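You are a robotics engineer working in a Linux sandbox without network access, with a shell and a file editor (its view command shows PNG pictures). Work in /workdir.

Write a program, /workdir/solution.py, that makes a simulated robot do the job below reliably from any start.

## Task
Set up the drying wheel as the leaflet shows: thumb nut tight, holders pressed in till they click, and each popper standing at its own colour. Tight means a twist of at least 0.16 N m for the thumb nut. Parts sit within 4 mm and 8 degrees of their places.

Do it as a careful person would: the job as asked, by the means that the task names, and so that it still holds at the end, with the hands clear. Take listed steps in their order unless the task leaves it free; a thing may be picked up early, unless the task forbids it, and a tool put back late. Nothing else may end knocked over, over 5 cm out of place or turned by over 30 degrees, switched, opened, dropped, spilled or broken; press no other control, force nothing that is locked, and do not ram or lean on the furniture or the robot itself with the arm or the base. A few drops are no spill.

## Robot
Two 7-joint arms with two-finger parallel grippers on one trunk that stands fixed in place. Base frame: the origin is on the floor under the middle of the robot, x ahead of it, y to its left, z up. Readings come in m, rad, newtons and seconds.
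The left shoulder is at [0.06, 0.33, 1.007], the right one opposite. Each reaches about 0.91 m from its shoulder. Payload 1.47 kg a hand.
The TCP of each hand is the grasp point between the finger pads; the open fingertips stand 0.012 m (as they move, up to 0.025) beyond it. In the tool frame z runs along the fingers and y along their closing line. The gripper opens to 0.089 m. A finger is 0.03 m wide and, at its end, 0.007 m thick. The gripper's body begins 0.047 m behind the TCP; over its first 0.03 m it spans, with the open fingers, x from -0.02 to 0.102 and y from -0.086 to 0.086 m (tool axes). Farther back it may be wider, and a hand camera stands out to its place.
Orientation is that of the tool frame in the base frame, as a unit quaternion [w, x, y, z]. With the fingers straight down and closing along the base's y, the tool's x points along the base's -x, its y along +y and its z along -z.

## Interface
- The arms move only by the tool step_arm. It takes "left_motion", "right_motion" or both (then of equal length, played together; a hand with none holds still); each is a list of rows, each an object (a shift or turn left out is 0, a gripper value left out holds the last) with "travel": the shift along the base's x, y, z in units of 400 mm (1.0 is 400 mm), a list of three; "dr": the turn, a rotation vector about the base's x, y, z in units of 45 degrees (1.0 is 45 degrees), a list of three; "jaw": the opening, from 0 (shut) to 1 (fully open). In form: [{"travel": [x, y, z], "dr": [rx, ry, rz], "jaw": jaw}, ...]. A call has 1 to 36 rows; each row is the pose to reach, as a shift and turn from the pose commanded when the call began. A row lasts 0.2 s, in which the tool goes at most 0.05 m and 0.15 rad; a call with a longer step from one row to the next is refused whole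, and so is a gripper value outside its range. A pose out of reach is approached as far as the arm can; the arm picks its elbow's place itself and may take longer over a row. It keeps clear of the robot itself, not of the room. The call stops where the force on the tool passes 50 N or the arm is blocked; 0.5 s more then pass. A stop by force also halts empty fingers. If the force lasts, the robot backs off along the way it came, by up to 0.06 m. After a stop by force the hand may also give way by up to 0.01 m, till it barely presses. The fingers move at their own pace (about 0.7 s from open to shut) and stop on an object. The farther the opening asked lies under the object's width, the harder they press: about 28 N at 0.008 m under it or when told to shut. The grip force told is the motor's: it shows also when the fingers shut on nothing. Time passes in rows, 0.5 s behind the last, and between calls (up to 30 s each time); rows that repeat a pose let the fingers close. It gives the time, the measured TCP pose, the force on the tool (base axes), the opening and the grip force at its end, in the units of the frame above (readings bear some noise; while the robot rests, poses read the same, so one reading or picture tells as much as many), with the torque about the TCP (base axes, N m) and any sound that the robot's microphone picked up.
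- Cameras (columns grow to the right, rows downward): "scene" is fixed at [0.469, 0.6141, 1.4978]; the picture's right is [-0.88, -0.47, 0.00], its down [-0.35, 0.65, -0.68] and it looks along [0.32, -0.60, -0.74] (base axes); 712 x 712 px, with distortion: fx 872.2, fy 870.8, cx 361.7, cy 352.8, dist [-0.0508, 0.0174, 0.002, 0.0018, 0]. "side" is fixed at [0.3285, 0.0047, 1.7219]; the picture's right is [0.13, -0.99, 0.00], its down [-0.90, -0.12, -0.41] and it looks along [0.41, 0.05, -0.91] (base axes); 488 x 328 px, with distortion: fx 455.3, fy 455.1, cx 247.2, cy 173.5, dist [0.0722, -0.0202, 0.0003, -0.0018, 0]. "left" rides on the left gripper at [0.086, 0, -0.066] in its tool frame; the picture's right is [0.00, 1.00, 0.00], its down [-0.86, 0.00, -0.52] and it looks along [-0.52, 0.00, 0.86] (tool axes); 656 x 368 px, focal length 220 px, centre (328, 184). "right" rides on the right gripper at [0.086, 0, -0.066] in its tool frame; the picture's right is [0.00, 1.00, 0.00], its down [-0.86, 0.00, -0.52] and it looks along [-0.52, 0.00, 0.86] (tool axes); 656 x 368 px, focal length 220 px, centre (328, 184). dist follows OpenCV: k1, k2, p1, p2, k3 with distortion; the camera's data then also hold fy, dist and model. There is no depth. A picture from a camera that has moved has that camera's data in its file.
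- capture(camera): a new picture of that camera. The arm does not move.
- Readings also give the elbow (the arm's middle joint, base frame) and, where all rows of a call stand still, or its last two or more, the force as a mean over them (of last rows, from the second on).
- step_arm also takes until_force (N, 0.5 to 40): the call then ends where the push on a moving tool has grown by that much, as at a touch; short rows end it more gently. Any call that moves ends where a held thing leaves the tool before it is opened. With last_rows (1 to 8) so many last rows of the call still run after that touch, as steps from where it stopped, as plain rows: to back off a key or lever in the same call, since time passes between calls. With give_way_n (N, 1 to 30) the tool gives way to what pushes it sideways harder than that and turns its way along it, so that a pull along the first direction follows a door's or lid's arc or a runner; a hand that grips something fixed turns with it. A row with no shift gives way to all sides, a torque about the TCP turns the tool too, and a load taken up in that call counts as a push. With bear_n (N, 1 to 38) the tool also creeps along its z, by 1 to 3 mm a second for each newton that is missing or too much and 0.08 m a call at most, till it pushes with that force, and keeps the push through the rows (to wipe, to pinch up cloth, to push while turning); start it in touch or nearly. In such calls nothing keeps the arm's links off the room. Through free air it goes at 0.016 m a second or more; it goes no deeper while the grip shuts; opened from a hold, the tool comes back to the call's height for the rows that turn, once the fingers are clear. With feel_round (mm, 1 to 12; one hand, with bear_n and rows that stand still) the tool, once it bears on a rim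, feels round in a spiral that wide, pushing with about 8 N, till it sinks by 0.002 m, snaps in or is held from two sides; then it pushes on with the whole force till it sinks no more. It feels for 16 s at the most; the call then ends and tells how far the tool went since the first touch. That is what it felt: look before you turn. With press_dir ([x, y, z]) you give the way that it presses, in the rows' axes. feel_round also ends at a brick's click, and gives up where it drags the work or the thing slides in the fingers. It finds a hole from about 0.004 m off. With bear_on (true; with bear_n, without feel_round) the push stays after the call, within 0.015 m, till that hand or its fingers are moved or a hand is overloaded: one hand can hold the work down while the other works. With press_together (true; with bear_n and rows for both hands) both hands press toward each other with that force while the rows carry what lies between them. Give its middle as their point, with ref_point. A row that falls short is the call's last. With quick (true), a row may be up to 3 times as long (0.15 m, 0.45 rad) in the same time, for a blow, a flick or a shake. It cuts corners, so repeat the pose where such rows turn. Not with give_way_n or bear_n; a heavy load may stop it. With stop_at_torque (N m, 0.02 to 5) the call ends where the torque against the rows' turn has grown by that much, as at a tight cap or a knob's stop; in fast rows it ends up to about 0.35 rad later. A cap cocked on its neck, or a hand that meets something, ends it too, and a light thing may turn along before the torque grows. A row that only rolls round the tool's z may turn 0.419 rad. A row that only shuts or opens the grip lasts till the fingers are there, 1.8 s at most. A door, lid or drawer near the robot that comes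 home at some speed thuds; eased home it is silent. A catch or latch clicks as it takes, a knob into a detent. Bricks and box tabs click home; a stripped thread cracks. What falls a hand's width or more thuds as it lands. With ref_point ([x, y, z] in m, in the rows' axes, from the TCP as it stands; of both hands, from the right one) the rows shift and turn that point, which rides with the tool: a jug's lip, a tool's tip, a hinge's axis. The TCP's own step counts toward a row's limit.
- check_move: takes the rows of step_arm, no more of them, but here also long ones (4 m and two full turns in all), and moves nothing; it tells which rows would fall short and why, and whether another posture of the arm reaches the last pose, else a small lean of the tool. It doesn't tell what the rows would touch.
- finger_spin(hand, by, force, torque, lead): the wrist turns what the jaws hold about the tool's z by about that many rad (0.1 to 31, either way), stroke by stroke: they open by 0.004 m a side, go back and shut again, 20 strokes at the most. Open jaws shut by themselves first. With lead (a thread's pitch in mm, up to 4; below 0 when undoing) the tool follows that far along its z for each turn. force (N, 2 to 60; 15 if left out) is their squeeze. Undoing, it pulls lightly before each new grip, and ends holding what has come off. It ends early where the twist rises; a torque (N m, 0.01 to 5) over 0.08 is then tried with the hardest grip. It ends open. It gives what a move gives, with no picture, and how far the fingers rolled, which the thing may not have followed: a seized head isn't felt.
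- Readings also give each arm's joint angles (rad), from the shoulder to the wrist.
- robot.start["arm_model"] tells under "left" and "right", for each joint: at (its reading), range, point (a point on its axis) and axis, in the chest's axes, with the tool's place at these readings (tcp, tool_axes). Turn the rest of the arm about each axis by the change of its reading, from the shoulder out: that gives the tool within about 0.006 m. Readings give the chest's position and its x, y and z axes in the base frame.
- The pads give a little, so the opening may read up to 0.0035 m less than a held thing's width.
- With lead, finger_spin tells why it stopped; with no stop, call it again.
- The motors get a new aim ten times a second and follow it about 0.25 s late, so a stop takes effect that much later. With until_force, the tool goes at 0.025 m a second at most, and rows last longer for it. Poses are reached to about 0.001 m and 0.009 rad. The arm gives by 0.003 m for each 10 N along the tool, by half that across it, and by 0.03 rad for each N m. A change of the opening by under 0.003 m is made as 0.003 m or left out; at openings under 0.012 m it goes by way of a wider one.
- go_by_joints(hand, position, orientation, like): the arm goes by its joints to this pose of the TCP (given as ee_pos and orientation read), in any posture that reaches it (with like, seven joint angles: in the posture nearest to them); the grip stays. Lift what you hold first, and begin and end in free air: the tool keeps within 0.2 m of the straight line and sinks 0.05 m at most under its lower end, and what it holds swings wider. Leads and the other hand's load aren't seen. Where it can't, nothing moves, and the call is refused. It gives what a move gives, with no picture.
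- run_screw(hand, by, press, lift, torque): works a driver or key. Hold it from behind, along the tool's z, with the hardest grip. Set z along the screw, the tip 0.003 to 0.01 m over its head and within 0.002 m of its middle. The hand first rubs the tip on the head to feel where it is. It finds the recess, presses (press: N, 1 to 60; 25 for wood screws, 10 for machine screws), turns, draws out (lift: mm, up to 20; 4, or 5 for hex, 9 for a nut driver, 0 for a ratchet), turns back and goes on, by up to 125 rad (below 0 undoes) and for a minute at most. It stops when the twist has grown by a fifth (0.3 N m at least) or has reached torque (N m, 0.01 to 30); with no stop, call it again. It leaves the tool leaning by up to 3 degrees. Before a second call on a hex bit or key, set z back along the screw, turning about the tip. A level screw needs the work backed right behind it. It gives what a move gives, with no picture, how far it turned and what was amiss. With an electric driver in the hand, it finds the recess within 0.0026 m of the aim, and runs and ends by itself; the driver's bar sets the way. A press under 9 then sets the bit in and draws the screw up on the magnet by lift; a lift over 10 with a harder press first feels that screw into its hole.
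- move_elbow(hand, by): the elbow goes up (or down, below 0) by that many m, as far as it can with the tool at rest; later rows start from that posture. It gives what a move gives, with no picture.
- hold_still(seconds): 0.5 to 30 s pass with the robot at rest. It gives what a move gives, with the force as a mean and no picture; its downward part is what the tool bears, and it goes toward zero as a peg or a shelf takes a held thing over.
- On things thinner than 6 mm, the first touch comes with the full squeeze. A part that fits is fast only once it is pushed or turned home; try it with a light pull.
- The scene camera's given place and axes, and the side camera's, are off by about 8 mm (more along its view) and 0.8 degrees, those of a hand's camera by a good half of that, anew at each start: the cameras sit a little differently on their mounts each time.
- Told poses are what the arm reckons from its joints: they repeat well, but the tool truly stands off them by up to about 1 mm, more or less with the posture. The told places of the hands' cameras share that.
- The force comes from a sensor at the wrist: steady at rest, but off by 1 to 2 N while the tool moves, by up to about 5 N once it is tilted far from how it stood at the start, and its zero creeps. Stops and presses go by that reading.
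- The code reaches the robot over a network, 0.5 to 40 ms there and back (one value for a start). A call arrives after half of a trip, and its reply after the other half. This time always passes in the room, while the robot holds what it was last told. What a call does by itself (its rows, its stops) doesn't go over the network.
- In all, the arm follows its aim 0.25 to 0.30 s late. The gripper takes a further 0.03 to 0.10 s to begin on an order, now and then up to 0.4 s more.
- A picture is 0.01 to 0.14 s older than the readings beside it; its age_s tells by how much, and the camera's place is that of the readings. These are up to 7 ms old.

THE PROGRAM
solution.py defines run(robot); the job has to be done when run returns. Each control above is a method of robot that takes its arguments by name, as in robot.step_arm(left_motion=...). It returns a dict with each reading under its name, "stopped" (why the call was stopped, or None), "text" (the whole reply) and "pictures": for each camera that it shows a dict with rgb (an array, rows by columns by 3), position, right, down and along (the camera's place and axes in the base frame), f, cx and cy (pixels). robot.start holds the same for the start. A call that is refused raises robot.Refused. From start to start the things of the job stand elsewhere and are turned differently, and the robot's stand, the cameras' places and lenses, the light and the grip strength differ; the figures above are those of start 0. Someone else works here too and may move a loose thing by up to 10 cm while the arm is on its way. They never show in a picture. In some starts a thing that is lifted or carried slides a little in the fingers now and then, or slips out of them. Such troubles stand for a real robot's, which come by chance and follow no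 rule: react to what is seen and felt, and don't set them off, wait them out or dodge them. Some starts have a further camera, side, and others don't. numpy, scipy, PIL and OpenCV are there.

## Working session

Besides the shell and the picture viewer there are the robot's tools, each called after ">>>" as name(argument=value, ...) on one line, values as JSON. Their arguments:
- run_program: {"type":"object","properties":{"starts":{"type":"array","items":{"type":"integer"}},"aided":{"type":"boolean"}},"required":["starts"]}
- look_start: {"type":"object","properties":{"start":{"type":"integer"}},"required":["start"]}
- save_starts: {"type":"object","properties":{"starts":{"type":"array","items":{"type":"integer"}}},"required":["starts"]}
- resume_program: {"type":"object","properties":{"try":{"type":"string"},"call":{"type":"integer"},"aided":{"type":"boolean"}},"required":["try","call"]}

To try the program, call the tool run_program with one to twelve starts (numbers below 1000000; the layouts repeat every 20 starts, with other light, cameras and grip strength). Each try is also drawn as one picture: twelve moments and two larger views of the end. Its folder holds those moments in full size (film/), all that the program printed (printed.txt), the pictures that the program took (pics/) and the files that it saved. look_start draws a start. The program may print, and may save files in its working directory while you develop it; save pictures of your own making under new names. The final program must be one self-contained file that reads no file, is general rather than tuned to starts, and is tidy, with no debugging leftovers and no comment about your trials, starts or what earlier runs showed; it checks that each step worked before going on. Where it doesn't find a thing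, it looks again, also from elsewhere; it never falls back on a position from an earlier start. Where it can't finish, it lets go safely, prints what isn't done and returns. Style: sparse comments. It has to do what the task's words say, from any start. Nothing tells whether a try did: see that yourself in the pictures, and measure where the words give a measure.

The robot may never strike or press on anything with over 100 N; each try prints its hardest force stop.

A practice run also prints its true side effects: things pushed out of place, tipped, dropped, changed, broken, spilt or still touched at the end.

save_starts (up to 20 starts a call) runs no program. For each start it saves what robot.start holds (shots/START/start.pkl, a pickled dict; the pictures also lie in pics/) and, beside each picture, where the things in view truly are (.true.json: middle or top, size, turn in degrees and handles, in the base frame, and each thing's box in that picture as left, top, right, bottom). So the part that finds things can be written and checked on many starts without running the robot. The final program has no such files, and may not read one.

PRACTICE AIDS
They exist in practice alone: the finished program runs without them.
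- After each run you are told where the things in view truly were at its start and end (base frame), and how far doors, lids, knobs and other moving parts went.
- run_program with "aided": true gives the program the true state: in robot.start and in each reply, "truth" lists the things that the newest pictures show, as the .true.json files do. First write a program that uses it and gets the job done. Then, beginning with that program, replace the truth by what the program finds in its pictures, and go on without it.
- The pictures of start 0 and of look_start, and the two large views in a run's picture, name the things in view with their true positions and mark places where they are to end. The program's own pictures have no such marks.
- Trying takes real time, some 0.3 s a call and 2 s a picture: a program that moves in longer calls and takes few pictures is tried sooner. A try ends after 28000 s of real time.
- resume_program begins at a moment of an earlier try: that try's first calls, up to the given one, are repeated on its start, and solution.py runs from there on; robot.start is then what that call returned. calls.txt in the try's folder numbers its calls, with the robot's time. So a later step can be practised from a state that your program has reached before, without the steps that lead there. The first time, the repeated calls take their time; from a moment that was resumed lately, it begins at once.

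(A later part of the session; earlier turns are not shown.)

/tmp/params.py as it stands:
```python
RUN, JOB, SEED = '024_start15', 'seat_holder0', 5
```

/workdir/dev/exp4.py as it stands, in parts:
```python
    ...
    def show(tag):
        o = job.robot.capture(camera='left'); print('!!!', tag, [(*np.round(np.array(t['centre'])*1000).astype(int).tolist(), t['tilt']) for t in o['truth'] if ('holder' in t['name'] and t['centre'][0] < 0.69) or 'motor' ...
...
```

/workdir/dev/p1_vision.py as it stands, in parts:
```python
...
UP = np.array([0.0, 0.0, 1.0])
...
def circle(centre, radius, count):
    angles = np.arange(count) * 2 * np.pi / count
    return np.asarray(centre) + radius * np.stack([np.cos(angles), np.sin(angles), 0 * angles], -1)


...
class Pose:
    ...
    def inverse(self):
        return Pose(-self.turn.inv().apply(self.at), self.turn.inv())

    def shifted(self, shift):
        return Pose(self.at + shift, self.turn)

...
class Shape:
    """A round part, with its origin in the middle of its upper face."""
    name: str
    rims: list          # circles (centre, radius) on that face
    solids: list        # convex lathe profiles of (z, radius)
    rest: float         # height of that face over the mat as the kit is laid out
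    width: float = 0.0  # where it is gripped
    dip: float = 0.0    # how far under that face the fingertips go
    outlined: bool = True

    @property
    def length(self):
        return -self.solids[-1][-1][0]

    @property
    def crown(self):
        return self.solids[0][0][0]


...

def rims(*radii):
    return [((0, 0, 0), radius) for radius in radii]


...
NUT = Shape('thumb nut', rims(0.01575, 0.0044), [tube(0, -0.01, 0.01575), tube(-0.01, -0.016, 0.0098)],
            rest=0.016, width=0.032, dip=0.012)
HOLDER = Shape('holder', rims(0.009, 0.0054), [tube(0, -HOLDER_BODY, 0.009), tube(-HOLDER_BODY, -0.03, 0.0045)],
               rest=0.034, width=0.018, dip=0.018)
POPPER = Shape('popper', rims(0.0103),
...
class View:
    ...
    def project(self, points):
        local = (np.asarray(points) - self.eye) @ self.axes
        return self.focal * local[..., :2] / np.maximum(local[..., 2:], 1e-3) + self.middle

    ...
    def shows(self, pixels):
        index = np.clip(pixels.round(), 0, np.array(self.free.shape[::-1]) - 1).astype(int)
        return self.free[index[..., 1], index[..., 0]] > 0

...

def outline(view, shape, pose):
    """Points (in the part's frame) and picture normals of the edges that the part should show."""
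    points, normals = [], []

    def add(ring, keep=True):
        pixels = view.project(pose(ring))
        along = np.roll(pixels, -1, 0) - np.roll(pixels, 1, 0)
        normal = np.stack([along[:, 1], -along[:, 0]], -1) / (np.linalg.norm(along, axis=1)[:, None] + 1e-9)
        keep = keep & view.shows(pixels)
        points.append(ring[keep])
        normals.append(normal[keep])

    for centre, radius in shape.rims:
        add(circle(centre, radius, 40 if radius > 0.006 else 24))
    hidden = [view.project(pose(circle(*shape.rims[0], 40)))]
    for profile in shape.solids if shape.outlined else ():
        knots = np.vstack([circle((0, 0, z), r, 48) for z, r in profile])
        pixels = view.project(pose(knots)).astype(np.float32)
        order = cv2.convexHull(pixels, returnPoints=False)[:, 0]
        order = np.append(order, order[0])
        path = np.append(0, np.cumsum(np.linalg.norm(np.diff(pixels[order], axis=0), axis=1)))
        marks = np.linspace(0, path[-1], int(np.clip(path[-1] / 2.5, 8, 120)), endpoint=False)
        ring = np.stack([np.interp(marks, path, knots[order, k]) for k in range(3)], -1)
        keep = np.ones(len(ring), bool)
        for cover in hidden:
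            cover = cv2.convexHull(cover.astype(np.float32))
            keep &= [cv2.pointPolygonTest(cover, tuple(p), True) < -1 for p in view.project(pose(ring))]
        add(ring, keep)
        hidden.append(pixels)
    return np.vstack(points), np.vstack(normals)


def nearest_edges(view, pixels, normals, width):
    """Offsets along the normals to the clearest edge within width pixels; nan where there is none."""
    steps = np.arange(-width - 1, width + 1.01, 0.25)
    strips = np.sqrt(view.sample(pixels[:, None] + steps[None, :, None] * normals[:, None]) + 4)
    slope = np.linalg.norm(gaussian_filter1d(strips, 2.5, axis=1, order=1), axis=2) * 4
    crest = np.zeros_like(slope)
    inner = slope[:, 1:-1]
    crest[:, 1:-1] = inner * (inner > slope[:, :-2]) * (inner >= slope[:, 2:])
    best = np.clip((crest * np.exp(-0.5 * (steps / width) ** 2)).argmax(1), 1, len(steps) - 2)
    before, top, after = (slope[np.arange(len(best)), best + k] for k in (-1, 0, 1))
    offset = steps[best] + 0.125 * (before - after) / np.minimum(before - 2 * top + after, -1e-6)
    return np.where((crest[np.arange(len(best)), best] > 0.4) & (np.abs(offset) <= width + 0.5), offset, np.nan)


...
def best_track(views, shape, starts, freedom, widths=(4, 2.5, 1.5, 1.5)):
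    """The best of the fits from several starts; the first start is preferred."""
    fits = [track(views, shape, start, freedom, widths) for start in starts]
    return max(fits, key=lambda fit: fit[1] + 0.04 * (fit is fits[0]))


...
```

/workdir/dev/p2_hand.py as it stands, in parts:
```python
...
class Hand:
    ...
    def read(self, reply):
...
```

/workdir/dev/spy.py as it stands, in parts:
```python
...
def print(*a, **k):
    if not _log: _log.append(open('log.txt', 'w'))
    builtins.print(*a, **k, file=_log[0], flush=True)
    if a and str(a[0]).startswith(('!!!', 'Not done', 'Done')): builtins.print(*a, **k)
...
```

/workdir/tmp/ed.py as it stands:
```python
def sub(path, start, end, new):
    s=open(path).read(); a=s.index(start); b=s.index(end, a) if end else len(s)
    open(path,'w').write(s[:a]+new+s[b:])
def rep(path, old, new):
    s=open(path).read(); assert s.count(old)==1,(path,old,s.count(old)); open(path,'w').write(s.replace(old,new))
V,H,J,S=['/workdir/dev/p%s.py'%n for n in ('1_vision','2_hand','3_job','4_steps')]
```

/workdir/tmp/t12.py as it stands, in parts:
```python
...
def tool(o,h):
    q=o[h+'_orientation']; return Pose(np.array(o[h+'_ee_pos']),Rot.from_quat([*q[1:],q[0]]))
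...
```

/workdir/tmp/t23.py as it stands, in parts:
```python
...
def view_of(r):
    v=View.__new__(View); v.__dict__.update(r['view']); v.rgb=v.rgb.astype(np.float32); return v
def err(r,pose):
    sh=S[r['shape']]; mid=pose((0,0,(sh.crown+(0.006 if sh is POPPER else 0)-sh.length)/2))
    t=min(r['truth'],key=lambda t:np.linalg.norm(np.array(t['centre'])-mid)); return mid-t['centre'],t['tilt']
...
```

View /workdir/tmp/a.png

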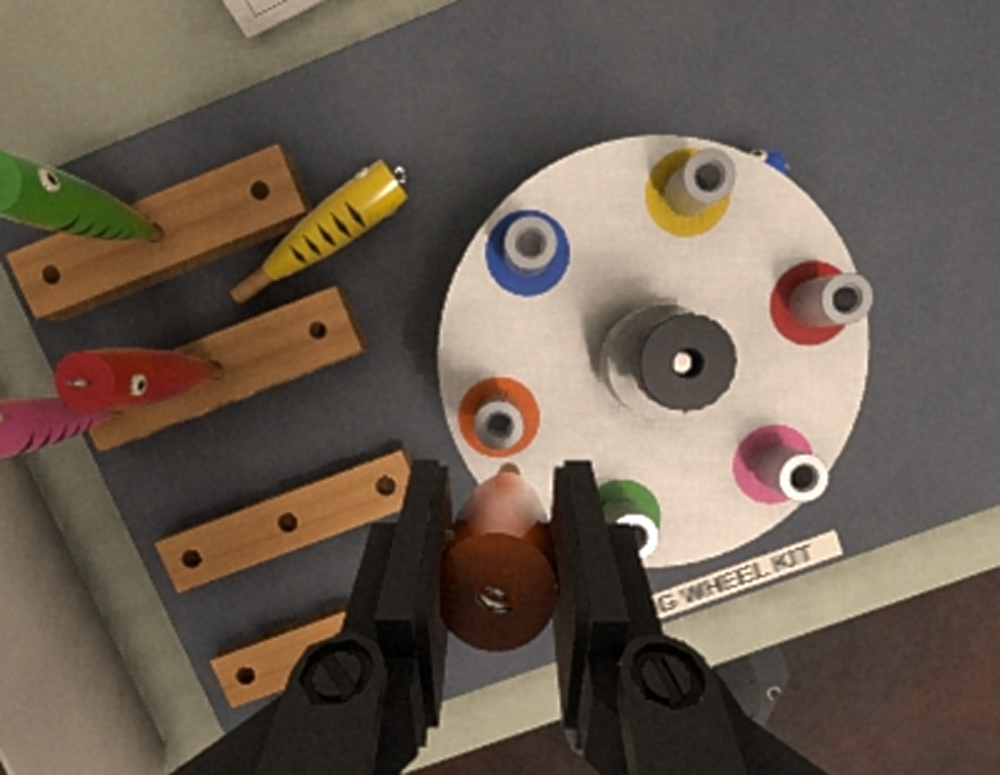

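```bash
cd /workdir; cat > tmp/e1.py <<'E'
exec(open('/workdir/tmp/ed.py').read())
rep(V,"    rims: list          # circles (centre, radius) on that face\n","    rims: list          # circles (centre, radius) on that face\n")
sub(V,"def outline(view","def nearest_edges",
'''def outline(view, shape, pose):
    """Points (in the part's frame) and picture normals of the edges that the part should show."""
    points, normals, covers = [], [], []

    def add(ring):
        pixels = view.project(pose(ring))
        along = np.roll(pixels, -1, 0) - np.roll(pixels, 1, 0)
        normal = np.stack([along[:, 1], -along[:, 0]], -1) / (np.linalg.norm(along, axis=1)[:, None] + 1e-9)
        keep = view.shows(pixels)
        for cover in covers:
            keep &= [cv2.pointPolygonTest(cover, tuple(pixel), True) < -1 for pixel in pixels]
        points.append(ring[keep])
        normals.append(normal[keep])

    def cover(ring):
        covers.append(cv2.convexHull(view.project(pose(ring)).astype(np.float32)))

    eye = pose.inverse()(view.eye)
    steep = abs(eye[2]) > 0.3 * np.linalg.norm(eye)
    face = (shape.rims if eye[2] > 0 else shape.under) if steep else []
    for centre, radius in face:
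        add(circle(centre, radius, 40 if radius > 0.006 else 24))
    if face:
        cover(circle(*face[0], 40))
    for profile in shape.solids[::1 if eye[2] > 0 else -1] if shape.outlined else ():
        knots = np.vstack([circle((0, 0, z), r, 48) for z, r in profile])
        pixels = view.project(pose(knots)).astype(np.float32)
        order = cv2.convexHull(pixels, returnPoints=False)[:, 0]
        order = np.append(order, order[0])
        path = np.append(0, np.cumsum(np.linalg.norm(np.diff(pixels[order], axis=0), axis=1)))
        marks = np.linspace(0, path[-1], int(np.clip(path[-1] / 2.5, 32, 120)), endpoint=False)
        add(np.stack([np.interp(marks, path, knots[order, k]) for k in range(3)], -1))
        cover(knots)
    return np.vstack(points), np.vstack(normals)


''')
rep(V,"    outlined: bool = True\n","    under: tuple = ()   # circles on its lowest face\n    outlined: bool = True\n")
rep(V,"def rims(*radii):\n    return [((0, 0, 0), radius) for radius in radii]","def rims(*radii, z=0.0):\n    return [((0, 0, z), radius) for radius in radii]")
rep(V,"rest=0.016, width=0.032, dip=0.012)","rest=0.016, width=0.032, dip=0.012, under=rims(0.0098, 0.0044, z=-0.016))")
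rep(V,"rest=0.034, width=0.018, dip=0.018)","rest=0.034, width=0.018, dip=0.018, under=rims(0.0045, z=-0.03))")
E
python3 tmp/e1.py; cat > tmp/t29.py <<'E'
exec(open('/workdir/tmp/t23.py').read().split("if __name__")[0])
# does the in-hand fit come back from a wrong tilt?
def fit(v,sh,tool,prior,tips):
    pads=tool((0,0,0.015)); x,y,_=tool.turn.as_matrix().T; arm=prior.at-pads
    fr=np.array([[*(0.001*y),0,0,0],[*(0.002*UP),0,0,0],[*(0.001*x),0,0,0],[*np.cross(0.03*y,arm),*(0.03*y)],[*np.cross(0.01*x,arm),*(0.01*x)]])
    starts=[Pose(pads-s*UP,Rot.from_rotvec(t*y))*prior.shifted(-pads) for t in tips for s in (0,0.004)]
    return best_track([v],sh,starts,fr[FR])
for FR in ([0,1,2,3,4],[0,1,3]):
  for name in ('popper','holder'):
    for wrong in (0,-0.07,0.07):
        res=[]
        for r in [r for r in L if r['shape']==name][::3][:16]:
            sh=S[name]; v=view_of(r); tool=Q(r['tool']); prior=Q(r['prior']); pads=tool((0,0,0.015)); y=tool.turn.apply([0,1,0])
            if err(r,prior)[1]>1: continue
            p,met=fit(v,sh,tool,Pose(pads,Rot.from_rotvec(wrong*y))*prior.shifted(-pads),(0,-0.04,0.04,-0.08,0.08,-0.12,0.12))
            res.append(np.degrees((p.turn*prior.turn.inv()).as_rotvec()@y))
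        print(FR,name,wrong,np.round(res,1).tolist())
E
python3 tmp/t29.py
```

```text
[0, 1, 2, 3, 4] popper 0 [-0.9, 1.1, -2.1, -0.1, 0.7, 1.1, 0.3, 0.9, 0.8, 0.8]
[0, 1, 2, 3, 4] popper -0.07 [-0.5, 1.5, -0.9, -0.2, 0.8, 1.0, 0.4, 0.9, 1.0, 0.8]
[0, 1, 2, 3, 4] popper 0.07 [-0.5, 1.5, -2.1, -0.1, 0.7, 1.0, 0.7, 0.9, 1.4, 0.8]
[0, 1, 2, 3, 4] holder 0 [0.5, 2.7, 0.8, 0.9, 0.3, 1.5, 0.4, 0.9, 1.1, 0.8]
[0, 1, 2, 3, 4] holder -0.07 [-0.8, 2.9, 1.6, 1.1, -0.6, 0.6, 0.7, 2.0, -0.7, 0.5]
[0, 1, 2, 3, 4] holder 0.07 [1.1, 3.6, 2.2, 1.7, 0.7, 1.1, 4.0, 2.5, 1.5, 0.7]
[0, 1, 3] popper 0 [-1.6, 1.1, -0.6, -0.3, 0.5, 0.7, 0.2, 0.8, 0.9, 0.9]
[0, 1, 3] popper -0.07 [-1.7, 0.7, -0.9, -0.2, -0.0, 0.7, 0.1, 0.8, 0.9, 0.9]
[0, 1, 3] popper 0.07 [-0.2, 1.5, -0.7, 1.6, 0.2, 0.5, 0.2, 0.8, 1.4, 0.9]
[0, 1, 3] holder 0 [0.4, 1.4, 0.6, 2.5, 0.3, 2.0, 3.6, 0.8, 0.8, 0.7]
[0, 1, 3] holder -0.07 [2.2, 1.7, 0.8, 0.7, 0.4, 0.6, 3.1, 1.8, 0.9, 1.3]
[0, 1, 3] holder 0.07 [1.3, 1.1, 1.3, 3.7, 1.5, 1.7, 4.4, 2.4, 0.6, 1.4]
```

```bash
cd /workdir; ls; ls dev tmp; wc -l dev/*.py; cat build.sh; cat tmp/mk.sh; cat tmp/ed.py
```

```text
__pycache__
build.sh
dev
pics
runs
shots
solution.py
start0
tmp
dev:
__pycache__
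base.py
exp1.py
exp2.py
exp3.py
exp4.py
exp5.py
p1_vision.py
p2_hand.py
p3_job.py
p4_steps.py
spy.py
vis.py

tmp:
a.png
b.png
cands.pkl
data.py
e1.py
ed.py
fixR0.npy
geo.py
loads.pkl
m_scene0.png
m_scene1.png
m_side0.png
m_side1.png
mk.sh
mont.py
mounts.pkl
mounts2.pkl
replay.py
spylog.py
stock_017_start1.pkl
stock_017_start2.pkl
stock_017_start3.pkl
stock_017_start4.pkl
stock_019_start0.pkl
stock_019_start2.pkl
stock_019_start3.pkl
stock_019_start5.pkl
stock_019_start6.pkl
stock_019_start7.pkl
stock_019_start8.pkl
stock_019_start9.pkl
summ.py
t1.py
t10.py
t11.py
t12.py
t13.py
t14.py
t15.py
t16.py
t17.py
t18.py
t19.py
t2.py
t20.py
t21.py
t22.py
t23.py
t24.py
t25.py
t26.py
t27.py
t28.py
t29.py
t3.py
t4.py
t5.py
t6.py
t7.py
t8.py
t9.py
   57 dev/base.py
   47 dev/exp1.py
   37 dev/exp2.py
   18 dev/exp3.py
   22 dev/exp4.py
   27 dev/exp5.py
  443 dev/p1_vision.py
  182 dev/p2_hand.py
  432 dev/p3_job.py
  196 dev/p4_steps.py
  100 dev/spy.py
   57 dev/vis.py
 1618 total
#!/bin/bash
cd /workdir; cat dev/p[0-9]_*.py "$@" > solution.py; python3 -m py_compile solution.py && python3 -m pyflakes solution.py 2>/dev/null | head
#!/bin/bash
# usage: mk.sh expfile RUN JOB SEED [extra python]
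cd /workdir; printf "RUN, JOB, SEED = '%s', '%s', %s\n%s\n" "$2" "$3" "$4" "$5" > /tmp/params.py; ./build.sh dev/spy.py /tmp/params.py dev/$1.py; grep "SAVED $3 " runs/$2/log.txt
def sub(path, start, end, new):
    s=open(path).read(); a=s.index(start); b=s.index(end, a) if end else len(s)
    open(path,'w').write(s[:a]+new+s[b:])
def rep(path, old, new):
    s=open(path).read(); assert s.count(old)==1,(path,old,s.count(old)); open(path,'w').write(s.replace(old,new))
V,H,J,S=['/workdir/dev/p%s.py'%n for n in ('1_vision','2_hand','3_job','4_steps')]
```

```bash
cd /workdir; cat dev/p1_vision.py
```

```text
"""Set up the drying wheel: wheel, clamp collar, thumb nut, six holders, six poppers."""
import copy
from dataclasses import dataclass, field
from itertools import product

import cv2
import numpy as np
from scipy.ndimage import gaussian_filter1d
from scipy.optimize import least_squares, linear_sum_assignment
from scipy.spatial import ConvexHull
from scipy.spatial.transform import Rotation as Rot

UP = np.array([0.0, 0.0, 1.0])


class Trouble(Exception):
    """A step did not work."""


# ---------------------------------------------------------------- geometry

def level(angle):
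    return np.array([np.cos(angle), np.sin(angle), 0.0])


def wrap(angle):
    return (angle + np.pi) % (2 * np.pi) - np.pi


def apart(a, b):
    return float(np.hypot(a[0] - b[0], a[1] - b[1]))


def circle(centre, radius, count):
    angles = np.arange(count) * 2 * np.pi / count
    return np.asarray(centre) + radius * np.stack([np.cos(angles), np.sin(angles), 0 * angles], -1)


@dataclass
class Pose:
    at: np.ndarray
    turn: Rot = field(default_factory=Rot.identity)

    def __call__(self, points):
        return self.turn.apply(points) + self.at

    def __mul__(self, other):
        return Pose(self(other.at), self.turn * other.turn)

    def inverse(self):
        return Pose(-self.turn.inv().apply(self.at), self.turn.inv())

    def shifted(self, shift):
        return Pose(self.at + shift, self.turn)

    @property
    def axis(self):
        return self.turn.apply(UP)

    @property
    def tilt(self):
        return float(np.arccos(np.clip(self.axis[2], -1, 1)))

    @property
    def yaw(self):
        x = self.turn.apply([1, 0, 0])
        return float(np.arctan2(x[1], x[0]))


def upright(at, yaw=0.0):
    return Pose(np.array(at, float), Rot.from_euler('z', yaw))


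# ---------------------------------------------------------------- the kit (sizes in m)

SEAT_CIRCLE, RING_RADIUS, WHEEL_RADIUS, DISC_HEIGHT, HUB_HEIGHT = 0.065, 0.0162, 0.085, 0.008, 0.016
PIN_OFFSET, PIN_HEIGHT, SHAFT_HEIGHT, THREAD_PITCH_MM = 0.013, 0.008, 0.041, 1.25
HOLDER_BODY, PEG_DEPTH = 0.022, 0.015
SEATS = np.array([SEAT_CIRCLE * level(np.radians(30 + 60 * k)) for k in range(6)])


@dataclass(eq=False)
class Shape:
    """A round part, with its origin in the middle of its upper face."""
    name: str
    rims: list          # circles (centre, radius) on that face
    solids: list        # convex lathe profiles of (z, radius)
    rest: float         # height of that face over the mat as the kit is laid out
    width: float = 0.0  # where it is gripped
    dip: float = 0.0    # how far under that face the fingertips go
    under: tuple = ()   # circles on its lowest face
    outlined: bool = True

    @property
    def length(self):
        return -self.solids[-1][-1][0]

    @property
    def crown(self):
        return self.solids[0][0][0]


def tube(top, bottom, radius):
    return [(top, radius), (bottom, radius)]


def rims(*radii, z=0.0):
    return [((0, 0, z), radius) for radius in radii]


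MOTOR = Shape('motor', rims(0.0196), [tube(SHAFT_HEIGHT, 0, 0.004), tube(0, -0.012, 0.02), tube(-0.012, -0.062, 0.078)],
              rest=0.062, outlined=False)
WHEEL = Shape('wheel', [(seat, RING_RADIUS) for seat in SEATS],
              [tube(HUB_HEIGHT, 0, 0.021), tube(0, -DISC_HEIGHT, WHEEL_RADIUS)],
              rest=DISC_HEIGHT, width=0.042, dip=-0.003, outlined=False)
COLLAR = Shape('clamp collar', rims(0.0117, 0.005), [tube(0, -0.008, 0.0117)], rest=0.008, width=0.0235, dip=0.006)
NUT = Shape('thumb nut', rims(0.01575, 0.0044), [tube(0, -0.01, 0.01575), tube(-0.01, -0.016, 0.0098)],
            rest=0.016, width=0.032, dip=0.012, under=rims(0.0098, 0.0044, z=-0.016))
HOLDER = Shape('holder', rims(0.009, 0.0054), [tube(0, -HOLDER_BODY, 0.009), tube(-HOLDER_BODY, -0.03, 0.0045)],
               rest=0.034, width=0.018, dip=0.018, under=rims(0.0045, z=-0.03))
POPPER = Shape('popper', rims(0.0103),
               [[(0, 0.0103), (-0.012, 0.0109), (-0.025, 0.011), (-0.04, 0.0103), (-0.057, 0.008), (-0.078, 0.0042)],
                tube(-0.078, -0.1, 0.004)], rest=0.104, width=0.022, dip=0.034)


@dataclass(eq=False)
class Part:
    shape: Shape
    pose: Pose
    colour: np.ndarray = None
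    home: Pose = None   # where it was last picked up
    lost: bool = False

    def hulls(self, extra=0.0):
        return [self.pose(np.vstack([circle((0, 0, z), r + extra, 16) for z, r in profile]))
                for profile in self.shape.solids]

    def cloud(self):
        rings = []
        for profile in self.shape.solids:
            heights, radii = np.array(profile[::-1]).T
            for z in np.arange(heights[-1], heights[0], -0.012):
                for radius in np.arange(np.interp(z, heights, radii), 0, -0.02):
                    rings.append(circle((0, 0, z), radius, 8 + int(400 * radius)))
        return self.pose(np.vstack(rings))


# ---------------------------------------------------------------- seeing

class View:
    """A hand camera's picture. mount is the camera's true pose in its told frame."""

    def __init__(self, picture, mount, white, fingers):
        self.rgb = picture['rgb'].astype(np.float32) / np.float32(white)
        axes = np.array([picture['right'], picture['down'], picture['along']], float).T
        self.told = Pose(np.array(picture['position'], float), Rot.from_matrix(axes))
        self.focal = picture['f']
        self.middle = np.array([picture['cx'], picture['cy']]) - 0.5
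        camera = self.told * mount
        self.eye, self.axes = camera.at, camera.turn.as_matrix()
        self.free = np.zeros(self.rgb.shape[:2], np.uint8)
        self.free[2:-2, 2:-2] = 1
        self.hide(fingers)

    def hide(self, hulls):
        for hull in hulls:
            corners = np.clip(self.project(hull), -5000, 5000)
            cv2.fillConvexPoly(self.free, cv2.convexHull(corners.round().astype(np.int32)), 0)

    def past(self, parts, height):
        """The same view without what these parts cover where they rise above this height."""
        view = copy.copy(self)
        view.free = self.free.copy()
        view.hide(hull for part in parts for hull in part.hulls(0.001) if hull[:, 2].max() > height + 0.004)
        return view

    def project(self, points):
        local = (np.asarray(points) - self.eye) @ self.axes
        return self.focal * local[..., :2] / np.maximum(local[..., 2:], 1e-3) + self.middle

    def sample(self, pixels):
        grid = np.clip(pixels, -9, 9999).astype(np.float32).reshape(-1, pixels.shape[-2], 2)
        colours = cv2.remap(self.rgb, grid, None, cv2.INTER_CUBIC, borderMode=cv2.BORDER_REPLICATE)
        return np.maximum(colours, 0).reshape(pixels.shape[:-1] + (3,))

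    def shows(self, pixels):
        index = np.clip(pixels.round(), 0, np.array(self.free.shape[::-1]) - 1).astype(int)
        return self.free[index[..., 1], index[..., 0]] > 0

    def colour(self, points):
        """Median colour of the points that are in sight, or None."""
        pixels = self.project(points)
        seen = self.shows(pixels)
        return np.median(self.sample(pixels)[seen], axis=0) + 1 if seen.mean() > 0.3 else None


class Plan:
    """A view redrawn as a map of one horizontal plane."""

    def __init__(self, view, centre, half, cell):
        steps = np.arange(-half, half + cell / 2, cell)
        self.points = np.stack(np.broadcast_arrays(centre[0] + steps[None], centre[1] + steps[:, None], centre[2]), -1)
        pixels = view.project(self.points)
        self.cell, seen = cell, view.shows(pixels)
        shade = cv2.GaussianBlur(np.log(view.sample(pixels) + 12), (0, 0), 0.9)
        gx, gy = (cv2.Sobel(shade, cv2.CV_32F, *d, scale=1 / 8) for d in ((1, 0), (0, 1)))
        power = (gx * gx + gy * gy).sum(2)
        floor = 4 * np.median(power[seen]) + 2e-5 if seen.any() else 1.0
        weight = (seen / (power + floor)).astype(np.float32)
        self.grain = [(gx * gx - gy * gy).sum(2) * weight, (2 * gx * gy).sum(2) * weight]

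    def roundness(self, radius):
        """For each cell, how much of a circle of this radius round it is edge (at most 1)."""
        reach = int(radius / self.cell) + 3
        y, x = np.mgrid[-reach:reach + 1, -reach:reach + 1]
        band = np.exp(-0.5 * ((np.hypot(x, y) - radius / self.cell) / 0.6) ** 2)
        angle = 2 * np.arctan2(y, x)
        return sum(cv2.filter2D(grain, -1, (band * wave(angle) / band.sum()).astype(np.float32))
                   for grain, wave in zip(self.grain, (np.cos, np.sin)))

    def peaks(self, score, least, most=30):
        tops = np.argwhere((score >= cv2.dilate(score, np.ones((7, 7), np.uint8))) & (score > least))
        tops = sorted(map(tuple, tops), key=lambda top: -score[top])[:most]
        return [self.points[top] for top in tops]


def outline(view, shape, pose):
    """Points (in the part's frame) and picture normals of the edges that the part should show."""
    points, normals, covers = [], [], []

    def add(ring):
        pixels = view.project(pose(ring))
        along = np.roll(pixels, -1, 0) - np.roll(pixels, 1, 0)
        normal = np.stack([along[:, 1], -along[:, 0]], -1) / (np.linalg.norm(along, axis=1)[:, None] + 1e-9)
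        keep = view.shows(pixels)
        for cover in covers:
            keep &= [cv2.pointPolygonTest(cover, tuple(pixel), True) < -1 for pixel in pixels]
        points.append(ring[keep])
        normals.append(normal[keep])

    def cover(ring):
        covers.append(cv2.convexHull(view.project(pose(ring)).astype(np.float32)))

    eye = pose.inverse()(view.eye)
    steep = abs(eye[2]) > 0.3 * np.linalg.norm(eye)
    face = (shape.rims if eye[2] > 0 else shape.under) if steep else []
    for centre, radius in face:
        add(circle(centre, radius, 40 if radius > 0.006 else 24))
    if face:
        cover(circle(*face[0], 40))
    for profile in shape.solids[::1 if eye[2] > 0 else -1] if shape.outlined else ():
        knots = np.vstack([circle((0, 0, z), r, 48) for z, r in profile])
        pixels = view.project(pose(knots)).astype(np.float32)
        order = cv2.convexHull(pixels, returnPoints=False)[:, 0]
        order = np.append(order, order[0])
        path = np.append(0, np.cumsum(np.linalg.norm(np.diff(pixels[order], axis=0), axis=1)))
        marks = np.linspace(0, path[-1], int(np.clip(path[-1] / 2.5, 32, 120)), endpoint=False)
        add(np.stack([np.interp(marks, path, knots[order, k]) for k in range(3)], -1))
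        cover(knots)
    return np.vstack(points), np.vstack(normals)


def nearest_edges(view, pixels, normals, width):
    """Offsets along the normals to the clearest edge within width pixels; nan where there is none."""
    steps = np.arange(-width - 1, width + 1.01, 0.25)
    strips = np.sqrt(view.sample(pixels[:, None] + steps[None, :, None] * normals[:, None]) + 4)
    slope = np.linalg.norm(gaussian_filter1d(strips, 2.5, axis=1, order=1), axis=2) * 4
    crest = np.zeros_like(slope)
    inner = slope[:, 1:-1]
    crest[:, 1:-1] = inner * (inner > slope[:, :-2]) * (inner >= slope[:, 2:])
    best = np.clip((crest * np.exp(-0.5 * (steps / width) ** 2)).argmax(1), 1, len(steps) - 2)
    before, top, after = (slope[np.arange(len(best)), best + k] for k in (-1, 0, 1))
    offset = steps[best] + 0.125 * (before - after) / np.minimum(before - 2 * top + after, -1e-6)
    return np.where((crest[np.arange(len(best)), best] > 0.4) & (np.abs(offset) <= width + 0.5), offset, np.nan)


def track(views, shape, start, freedom, widths=(4, 2.5, 1.5, 1.5)):
    """Fit a part's edges. Each row of freedom is one standard deviation of (shift, turn) from start.
    Gives the pose and the share of edge points that were met."""
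    def posed(x):
        change = x @ freedom
        return Pose(start.at + change[:3], Rot.from_rotvec(change[3:]) * start.turn)

    x, met = np.zeros(len(freedom)), 0.0
    for width in widths:
        pose, matches, expected = posed(x), [], 0
        for view in views:
            points, normals = outline(view, shape, pose)
            if len(points):
                pixels = view.project(pose(points))
                offset = nearest_edges(view, pixels, normals, width)
                found = np.isfinite(offset)
                if found.any():
                    matches.append((view, points[found], normals[found], (pixels + offset[:, None] * normals)[found]))
                expected += len(points)
        if sum(len(match[1]) for match in matches) < 12:
            return pose, 0.0

        def misses(x):
            pose = posed(x)
            return np.concatenate([((view.project(pose(p)) - edge) * n).sum(1) for view, p, n, edge in matches])

        for _ in range(3):
            miss = misses(x)
            slope = np.stack([(misses(x + step) - miss) * 100 for step in np.eye(len(x)) / 100], -1)
            weighted = slope.T / (1 + (miss / (0.3 * width)) ** 2)
            x = x - np.linalg.solve(weighted @ slope + np.eye(len(x)), weighted @ miss + x)
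        met = float((np.abs(misses(x)) < 0.7).sum() / expected)
    return posed(x), met


def best_track(views, shape, starts, freedom, widths=(4, 2.5, 1.5, 1.5)):
    """The best of the fits from several starts; the first start is preferred."""
    fits = [track(views, shape, start, freedom, widths) for start in starts]
    return max(fits, key=lambda fit: fit[1] + 0.04 * (fit is fits[0]))


def round_faces(view, shape, centre, reach):
    """The two likeliest middles of the part's face within reach of the centre."""
    plan = Plan(view, centre, reach + shape.rims[0][1] + 0.003, 0.001)
    score = np.mean([plan.roundness(radius) for _, radius in shape.rims], axis=0)
    return plan.peaks(score * (np.linalg.norm(plan.points - centre, axis=2) < reach), 0.15, 2)


def loose(across=0.0, height=0.0, tilt=0.0, yaw=0.0):
    spread = np.diag([across, across, height, tilt, tilt, yaw])
    return spread[spread.any(1)]


def saturation(colour):
    return 1 - colour.min() / colour.max()


def find_wheel(view, centre, half, heights):
    """The best level hexagon of seat rings in the view (its yaw up to a sixth of a turn), or None."""
    best = (0.4, None)
    for z in heights:
        plan = Plan(view, (centre[0], centre[1], z), half + WHEEL_RADIUS, 0.002)
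        rings = cv2.dilate(plan.roundness(RING_RADIUS), np.ones((3, 3), np.uint8))
        for yaw in np.radians(np.arange(0, 60, 3)):
            cells = (upright((0, 0, 0), yaw)(SEATS) / plan.cell).round().astype(int)
            score = sum(np.roll(rings, (-y, -x), (0, 1)) for x, y, _ in cells) / 6
            top = np.unravel_index(score.argmax(), score.shape)
            if score[top] > best[0]:
                best = (score[top], upright(plan.points[top], yaw))
    if best[1] is None:
        return None
    pose, _ = track([view], WHEEL, best[1], loose(0.01, 0.01, 0.02, 0.1), (6, 4))
    pose, met = track([view], WHEEL, pose, loose(0.01, 0.01, 0.05, 0.1), (2.5, 1.5))
    return pose if met > 0.55 else None


def facing_like(wheel, other):
    """The wheel's pose, counted by sixths of a turn to face as the other does."""
    return wheel * upright((0, 0, 0), round(wrap(other.yaw - wheel.yaw) / (np.pi / 3)) * np.pi / 3)


def pin_hole_facing(view, wheel):
    """The wheel's pose with its x axis through the hub's pin hole, or None."""
    turns = [wheel * upright((0, 0, 0), k * np.pi / 3) for k in range(6)]
    shades = [view.colour(pose(circle((PIN_OFFSET, 0, HUB_HEIGHT), 0.0015, 8))) for pose in turns]
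    shades = np.array([np.inf if shade is None else shade.mean() for shade in shades])
    darkest, second = np.sort(shades)[:2]
    return turns[shades.argmin()] if np.isfinite(second) and darkest < 0.8 * second else None


def pin_facing(views, flange):
    """The flange's pose with its x axis through the red drive pin, or None."""
    redness = np.zeros(120)
    for view in views:
        for z in np.linspace(0.3, 0.9, 4) * PIN_HEIGHT:
            pixels = view.project(circle(flange.at + z * UP, PIN_OFFSET, 120))
            r, g, b = (view.sample(pixels) + 8).T
            redness += view.shows(pixels) * np.clip(r / np.maximum(g, b) - 1.3, 0, 0.7) / (4 * len(views))
    pointer = redness ** 2 @ circle((0, 0, 0), 1, 120)
    if redness.max() < 0.2 or np.linalg.norm(pointer) < 0.9 * (redness ** 2).sum():
        return None
    return upright(flange.at, np.arctan2(pointer[1], pointer[0]))


def face_colour(view, shape, pose):
    return view.colour(pose(circle((0, 0, 0), 0.75 * shape.rims[0][1], 20)))


def resembles(view, shape, pose):
    """Whether the shades of a round thing are those of this kind of part."""
    if shape is MOTOR:
        return pin_facing([view], pose) is not None
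    face, hole = face_colour(view, shape, pose), view.colour(pose(circle((0, 0, 0), 0.002, 8)))
    if face is None or hole is None:
        return False
    if shape is POPPER:
        return saturation(face) > 0.3
    if shape is NUT:
        around = view.colour(pose(circle((0, 0, 0), 0.024, 24)))
        return saturation(face) < 0.35 and around is not None and face.mean() < 1.1 * around.mean()
    return saturation(face) < 0.35 and face.mean() > 1.5 * hole.mean()


def agreement(view, shape, pose):
    """The share of the part's edges that the view shows where they should be."""
    points, normals = outline(view, shape, pose)
    if len(points) < 16:
        return 0.0
    return float((np.abs(nearest_edges(view, view.project(pose(points)), normals, 1.5)) < 0.9).mean())


def find_parts(views, shape, centre, half):
    """Upright parts of this kind with their faces at the centre's height, the clearest first.
    Where there are several views, the best three count."""
    plans = [Plan(view, centre, half, 0.001) for view in views]
    scores = [np.mean([plan.roundness(radius) for _, radius in shape.rims], axis=0) for plan in plans]
    found = []
    for point in plans[0].peaks(np.sort(scores, axis=0)[-3:].mean(0), 0.2):
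        near = [view for view in views if view.shows(view.project(point))]
        near = sorted(near, key=lambda view: apart(view.eye, point))[:4]
        if len(near) >= min(len(views), 2) and any(resembles(view, shape, upright(point)) for view in near):
            pose, _ = track(near, shape, upright(point), loose(0.002, 0.001), (2, 1.5, 1.5))
            shares = sorted(agreement(view, shape, pose) * resembles(view, shape, pose) for view in near)
            found.append((np.mean(shares[-3:]), pose))
    return [pose for share, pose in sorted(found, key=lambda item: -item[0]) if share > 0.45]


def camera_mount(sightings):
    """The camera's mount error and the wheel's pose from (view, wheel as seen) pairs.
    Also gives the misfit, in units of what the arm's own errors explain."""
    first = sightings[0][1]

    def unpack(x):
        wheel = Pose(first.at + x[6:9], Rot.from_rotvec(x[9:]) * upright(UP, first.yaw).turn)
        return Pose(x[:3], Rot.from_rotvec(x[3:6])), wheel

    def misses(x):
        mount, wheel = unpack(x)
        rows = [x[:3] / (0.004, 0.004, 0.01), x[3:6] / 0.005, x[9:11] / 0.002]
        for view, seen in sightings:
            off = wheel.inverse() * view.told * mount * view.told.inverse() * facing_like(seen, first)
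            rows += [off.at / 0.0006, off.turn.as_rotvec() / 0.004]
        return np.concatenate(rows)

    fit = least_squares(misses, np.zeros(12), x_scale=1e-3)
    return *unpack(fit.x), float(np.sqrt(np.mean(fit.fun[8:] ** 2)))
```

```bash
cd /workdir; cat dev/p2_hand.py
```

```text
# ---------------------------------------------------------------- the hands

CAMERA_AT = np.array([0.086, 0.0, -0.066])
CAMERA_AXIS = np.array([-0.5172, 0.0, 0.8559])
CAMERA_DOWN = np.radians(31)  # the lean at which the camera looks straight down
FINGERS_DOWN = Rot.from_quat([1, 0, 0, 0])
FULL_GAP = 0.089


def attitude(head, lean, roll=0.0):
    """head is the side that the camera is on; lean tips the fingers toward it."""
    return Rot.from_euler('ZYX', [head, -lean, roll]) * FINGERS_DOWN


def fingertip(gap):
    """How far the fingertips stand beyond the TCP at this opening."""
    return np.sqrt(0.055 ** 2 - (gap / 2 - 0.0088) ** 2) - 0.030


def finger_hulls(gap):
    """Corner points of the convex pieces of both fingers, in the tool frame."""
    tip, pad = fingertip(gap), gap / 2
    blade = [(0.0155, pad, pad + 0.0075, tip + 0.0005), (0.0165, pad, pad + 0.013, tip - 0.038)]
    knuckle = [(0.019, pad, pad + 0.022, tip - 0.036), (0.019, pad, pad + 0.042, tip - 0.058),
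               (0.019, 0.012, 0.05, -0.085)]
    return [np.array([(sx * x, side * y, z) for x, near, far, z in piece for sx in (-1, 1) for y in (near, far)])
            for piece in (blade, knuckle) for side in (-1, 1)]


def clearance(tool, gap, points):
    """The least distance from the points to the hand; below zero inside it."""
    tip, pad = fingertip(gap), gap / 2
    boxes = np.array([[(-0.016, 0, tip - 0.038), (0.016, pad + 0.011, tip)],
                      [(-0.019, 0, tip - 0.05), (0.019, pad + 0.028, tip - 0.036)],
                      [(-0.02, 0, -0.077), (0.02, pad + 0.042, tip - 0.05)],
                      [(0.0, 0, -0.1), (0.105, 0.025, -0.047)],
                      [(-0.04, 0, -0.25), (0.04, 0.06, -0.077)]])
    boxes[:, 0, 1] = -boxes[:, 1, 1]
    beyond = np.abs(tool.inverse()(points)[:, None] - boxes.mean(1)) - (boxes[:, 1] - boxes[:, 0]) / 2
    return float((np.linalg.norm(np.maximum(beyond, 0), axis=2) + np.minimum(beyond.max(2), 0)).min(initial=1))


def aimed(point, distance, head, lean):
    """The tool pose at which the camera has the point in its middle."""
    turn = attitude(head, lean)
    return Pose(point - turn.apply(CAMERA_AT + distance * CAMERA_AXIS), turn)


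def grip_on(shape, lean):
    """The tool's pose in the frame of an upright part that it holds."""
    tips = 0.015 * abs(np.sin(lean)) - shape.dip
    half = min(shape.crown - tips, 0.024) / 2
    turn = attitude(0, lean)
    return Pose((tips + half) * UP - turn.apply(UP) * (fingertip(shape.width) - half / np.cos(lean)), turn)


def heard(reply, sound):
    return any(line.startswith('heard') and sound in line for line in reply['text'].splitlines())


class Hand:
    def __init__(self, robot, side):
        self.robot, self.side = robot, side
        self.sign = 1 if side == 'left' else -1
        self.shoulder = np.add(robot.start['chest position'], robot.start['arm_model'][side]['point'][0])
        self.mount, self.white = Pose(np.zeros(3)), np.ones(3)
        self.mat = None  # the mat's height as this hand's camera measures it
        self.load, self.grip, self.clicked = None, None, False
        self.read(robot.start)

    def read(self, reply):
        w, x, y, z = reply[self.side + '_orientation']
        self.tool = Pose(np.array(reply[self.side + '_ee_pos'], float), Rot.from_quat([x, y, z, w]))
        self.gap, self.joints = reply[self.side + '_finger_gap'], reply[self.side + '_joint angles']
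        self.force = np.array(reply[self.side + '_contact_force'], float)
        self.clicked |= heard(reply, 'snap') or heard(reply, 'click')
        if self.load:
            self.load.pose = self.tool * self.grip
            if self.gap < 0.5 * self.load.shape.width:
                part, self.load = self.load, None
                part.lost = True
                raise Trouble('the %s slipped out of the fingers' % part.shape.name)
        return reply

    def look(self):
        picture = self.robot.capture(camera=self.side)['pictures'][self.side]
        return View(picture, self.mount, self.white, [self.tool(hull) for hull in finger_hulls(self.gap)])

    def bearing(self, point):
        return float(np.arctan2(point[1] - self.shoulder[1], point[0] - self.shoulder[0]))

    def spare_reach(self, tool):
        wrist = tool((0, 0, -0.247)) - self.shoulder
        return 0.6488 - float(np.hypot(wrist[2], np.hypot(wrist[0], wrist[1]) - 0.076))

    def within_reach(self, tool):
        while self.spare_reach(tool) < 0.008:
            tool = tool.shifted(-0.005 * level(self.bearing(tool.at)))
        return tool

    def angles(self, tool):
        """Head, lean and roll, with the head counted within the range of the wrist."""
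        head, pitch, roll = (tool.turn * FINGERS_DOWN).as_euler('ZYX')
        middle = -0.3 * self.sign
        return np.array([middle + wrap(head - middle), -pitch, roll])

    def play(self, rows, **options):
        return self.read(self.robot.step_arm(**{self.side + '_motion': rows}, **options))

    def move(self, goal, gap=None, stride=0.04, settle=0, **options):
        """Go straight to the goal. Tells whether something stopped the hand."""
        start, angles = self.tool, self.angles(self.tool)
        shift, swing = goal.at - start.at, self.angles(goal) - angles
        count = int(max(np.linalg.norm(shift) / stride, np.abs(swing).sum() / 0.14)) + 1
        if count + settle > 36 or abs(swing[0]) > 2.8:
            midway = Pose(start.at + shift / 2, attitude(*(angles + swing / 2)))
            return self.move(midway, gap, stride, **options) or self.move(goal, gap, stride, settle, **options)
        rows = []
        for share in np.minimum(np.arange(1, count + settle + 1) / count, 1):
            turn = attitude(*(angles + share * swing)) * start.turn.inv()
            rows.append({'travel': (share * shift / 0.4).tolist(), 'dr': (turn.as_rotvec() / (np.pi / 4)).tolist()})
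            if gap is not None:
                rows[-1]['jaw'] = gap / FULL_GAP
        return bool(self.play(rows, **options)['stopped'])

    def go(self, goal, gap=None, exact=False, **options):
        """A move through free air."""
        if self.move(goal, gap, settle=2 if exact else 1, **options):
            raise Trouble('the %s hand was stopped on its way' % self.side)
        if exact and np.linalg.norm(goal.at - self.tool.at) > 0.0003:
            self.move(goal, settle=1)
        if np.linalg.norm(goal.at - self.tool.at) > 0.01:
            raise Trouble('the %s hand fell short of its goal' % self.side)

    def unfold(self, goal):
        """Go to the goal in the posture that keeps the joints far from their ends over the table."""
        x, y, z, w = goal.turn.as_quat().tolist()
        self.read(self.robot.go_by_joints(hand=self.side, position=goal.at.tolist(), orientation=[w, x, y, z],
                                          like=[-0.3, 0.4, 0, 1.4, 0, 1.3, 0]))

    def jaws(self, gap):
        self.play([{'jaw': gap / FULL_GAP}] * 2)

    def feel_round(self, force):
        """Bear down and search for the hole in a small spiral."""
        self.play([{'travel': [0, 0, 0]}] * 5, bear_n=force, press_dir=[0, 0, -1], feel_round=3)

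    def nudge(self, shift, turn=np.zeros(3)):
        """Change the commanded pose, which a push holds apart from the measured one, and come to rest."""
        count = int(np.linalg.norm(shift) / 0.004) + 1
        return self.play([{'travel': (share * shift / 0.4).tolist(), 'dr': (share * turn / (np.pi / 4)).tolist()}
                          for share in np.minimum(np.arange(1, count + 3) / count, 1)])

    def press(self, most, deepest):
        """Push straight down in small steps until a click, the force most or the height deepest.
        The arm would give and tip under the load, so each step also works against that."""
        start, rest, told, turned = self.tool, self.force, np.zeros(3), np.zeros(3)
        flat, outward = np.array([1, 1, 0]), level(self.bearing(start.at))
        way = -(UP + 0.7 * start.axis * flat + 0.08 * outward)
        for _ in range(25):
            push = self.force - rest
            if self.clicked or push[2] > most or self.tool.at[2] < deepest:
                break
            shift = 0.0035 * way + (0.0002 * push + 0.5 * (start.at - self.tool.at)) * flat
            turn = 0.8 * (start.turn * self.tool.turn.inv()).as_rotvec() + 0.003 * np.cross(UP, outward)
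            told, turned = told + shift, turned + turn
            if self.nudge(shift, turn)['stopped']:
                return
        self.nudge(self.tool.at - start.at - told + 0.0001 * max(self.force[2] - rest[2], 0) * UP, -turned)

    def hold(self, part):
        self.load, self.grip = part, self.tool.inverse() * part.pose

    def release(self, gap):
        self.load = None
        self.jaws(gap)

    def placing(self, pose):
        """The tool pose that puts the load at this pose."""
        return pose * self.grip.inverse()
```

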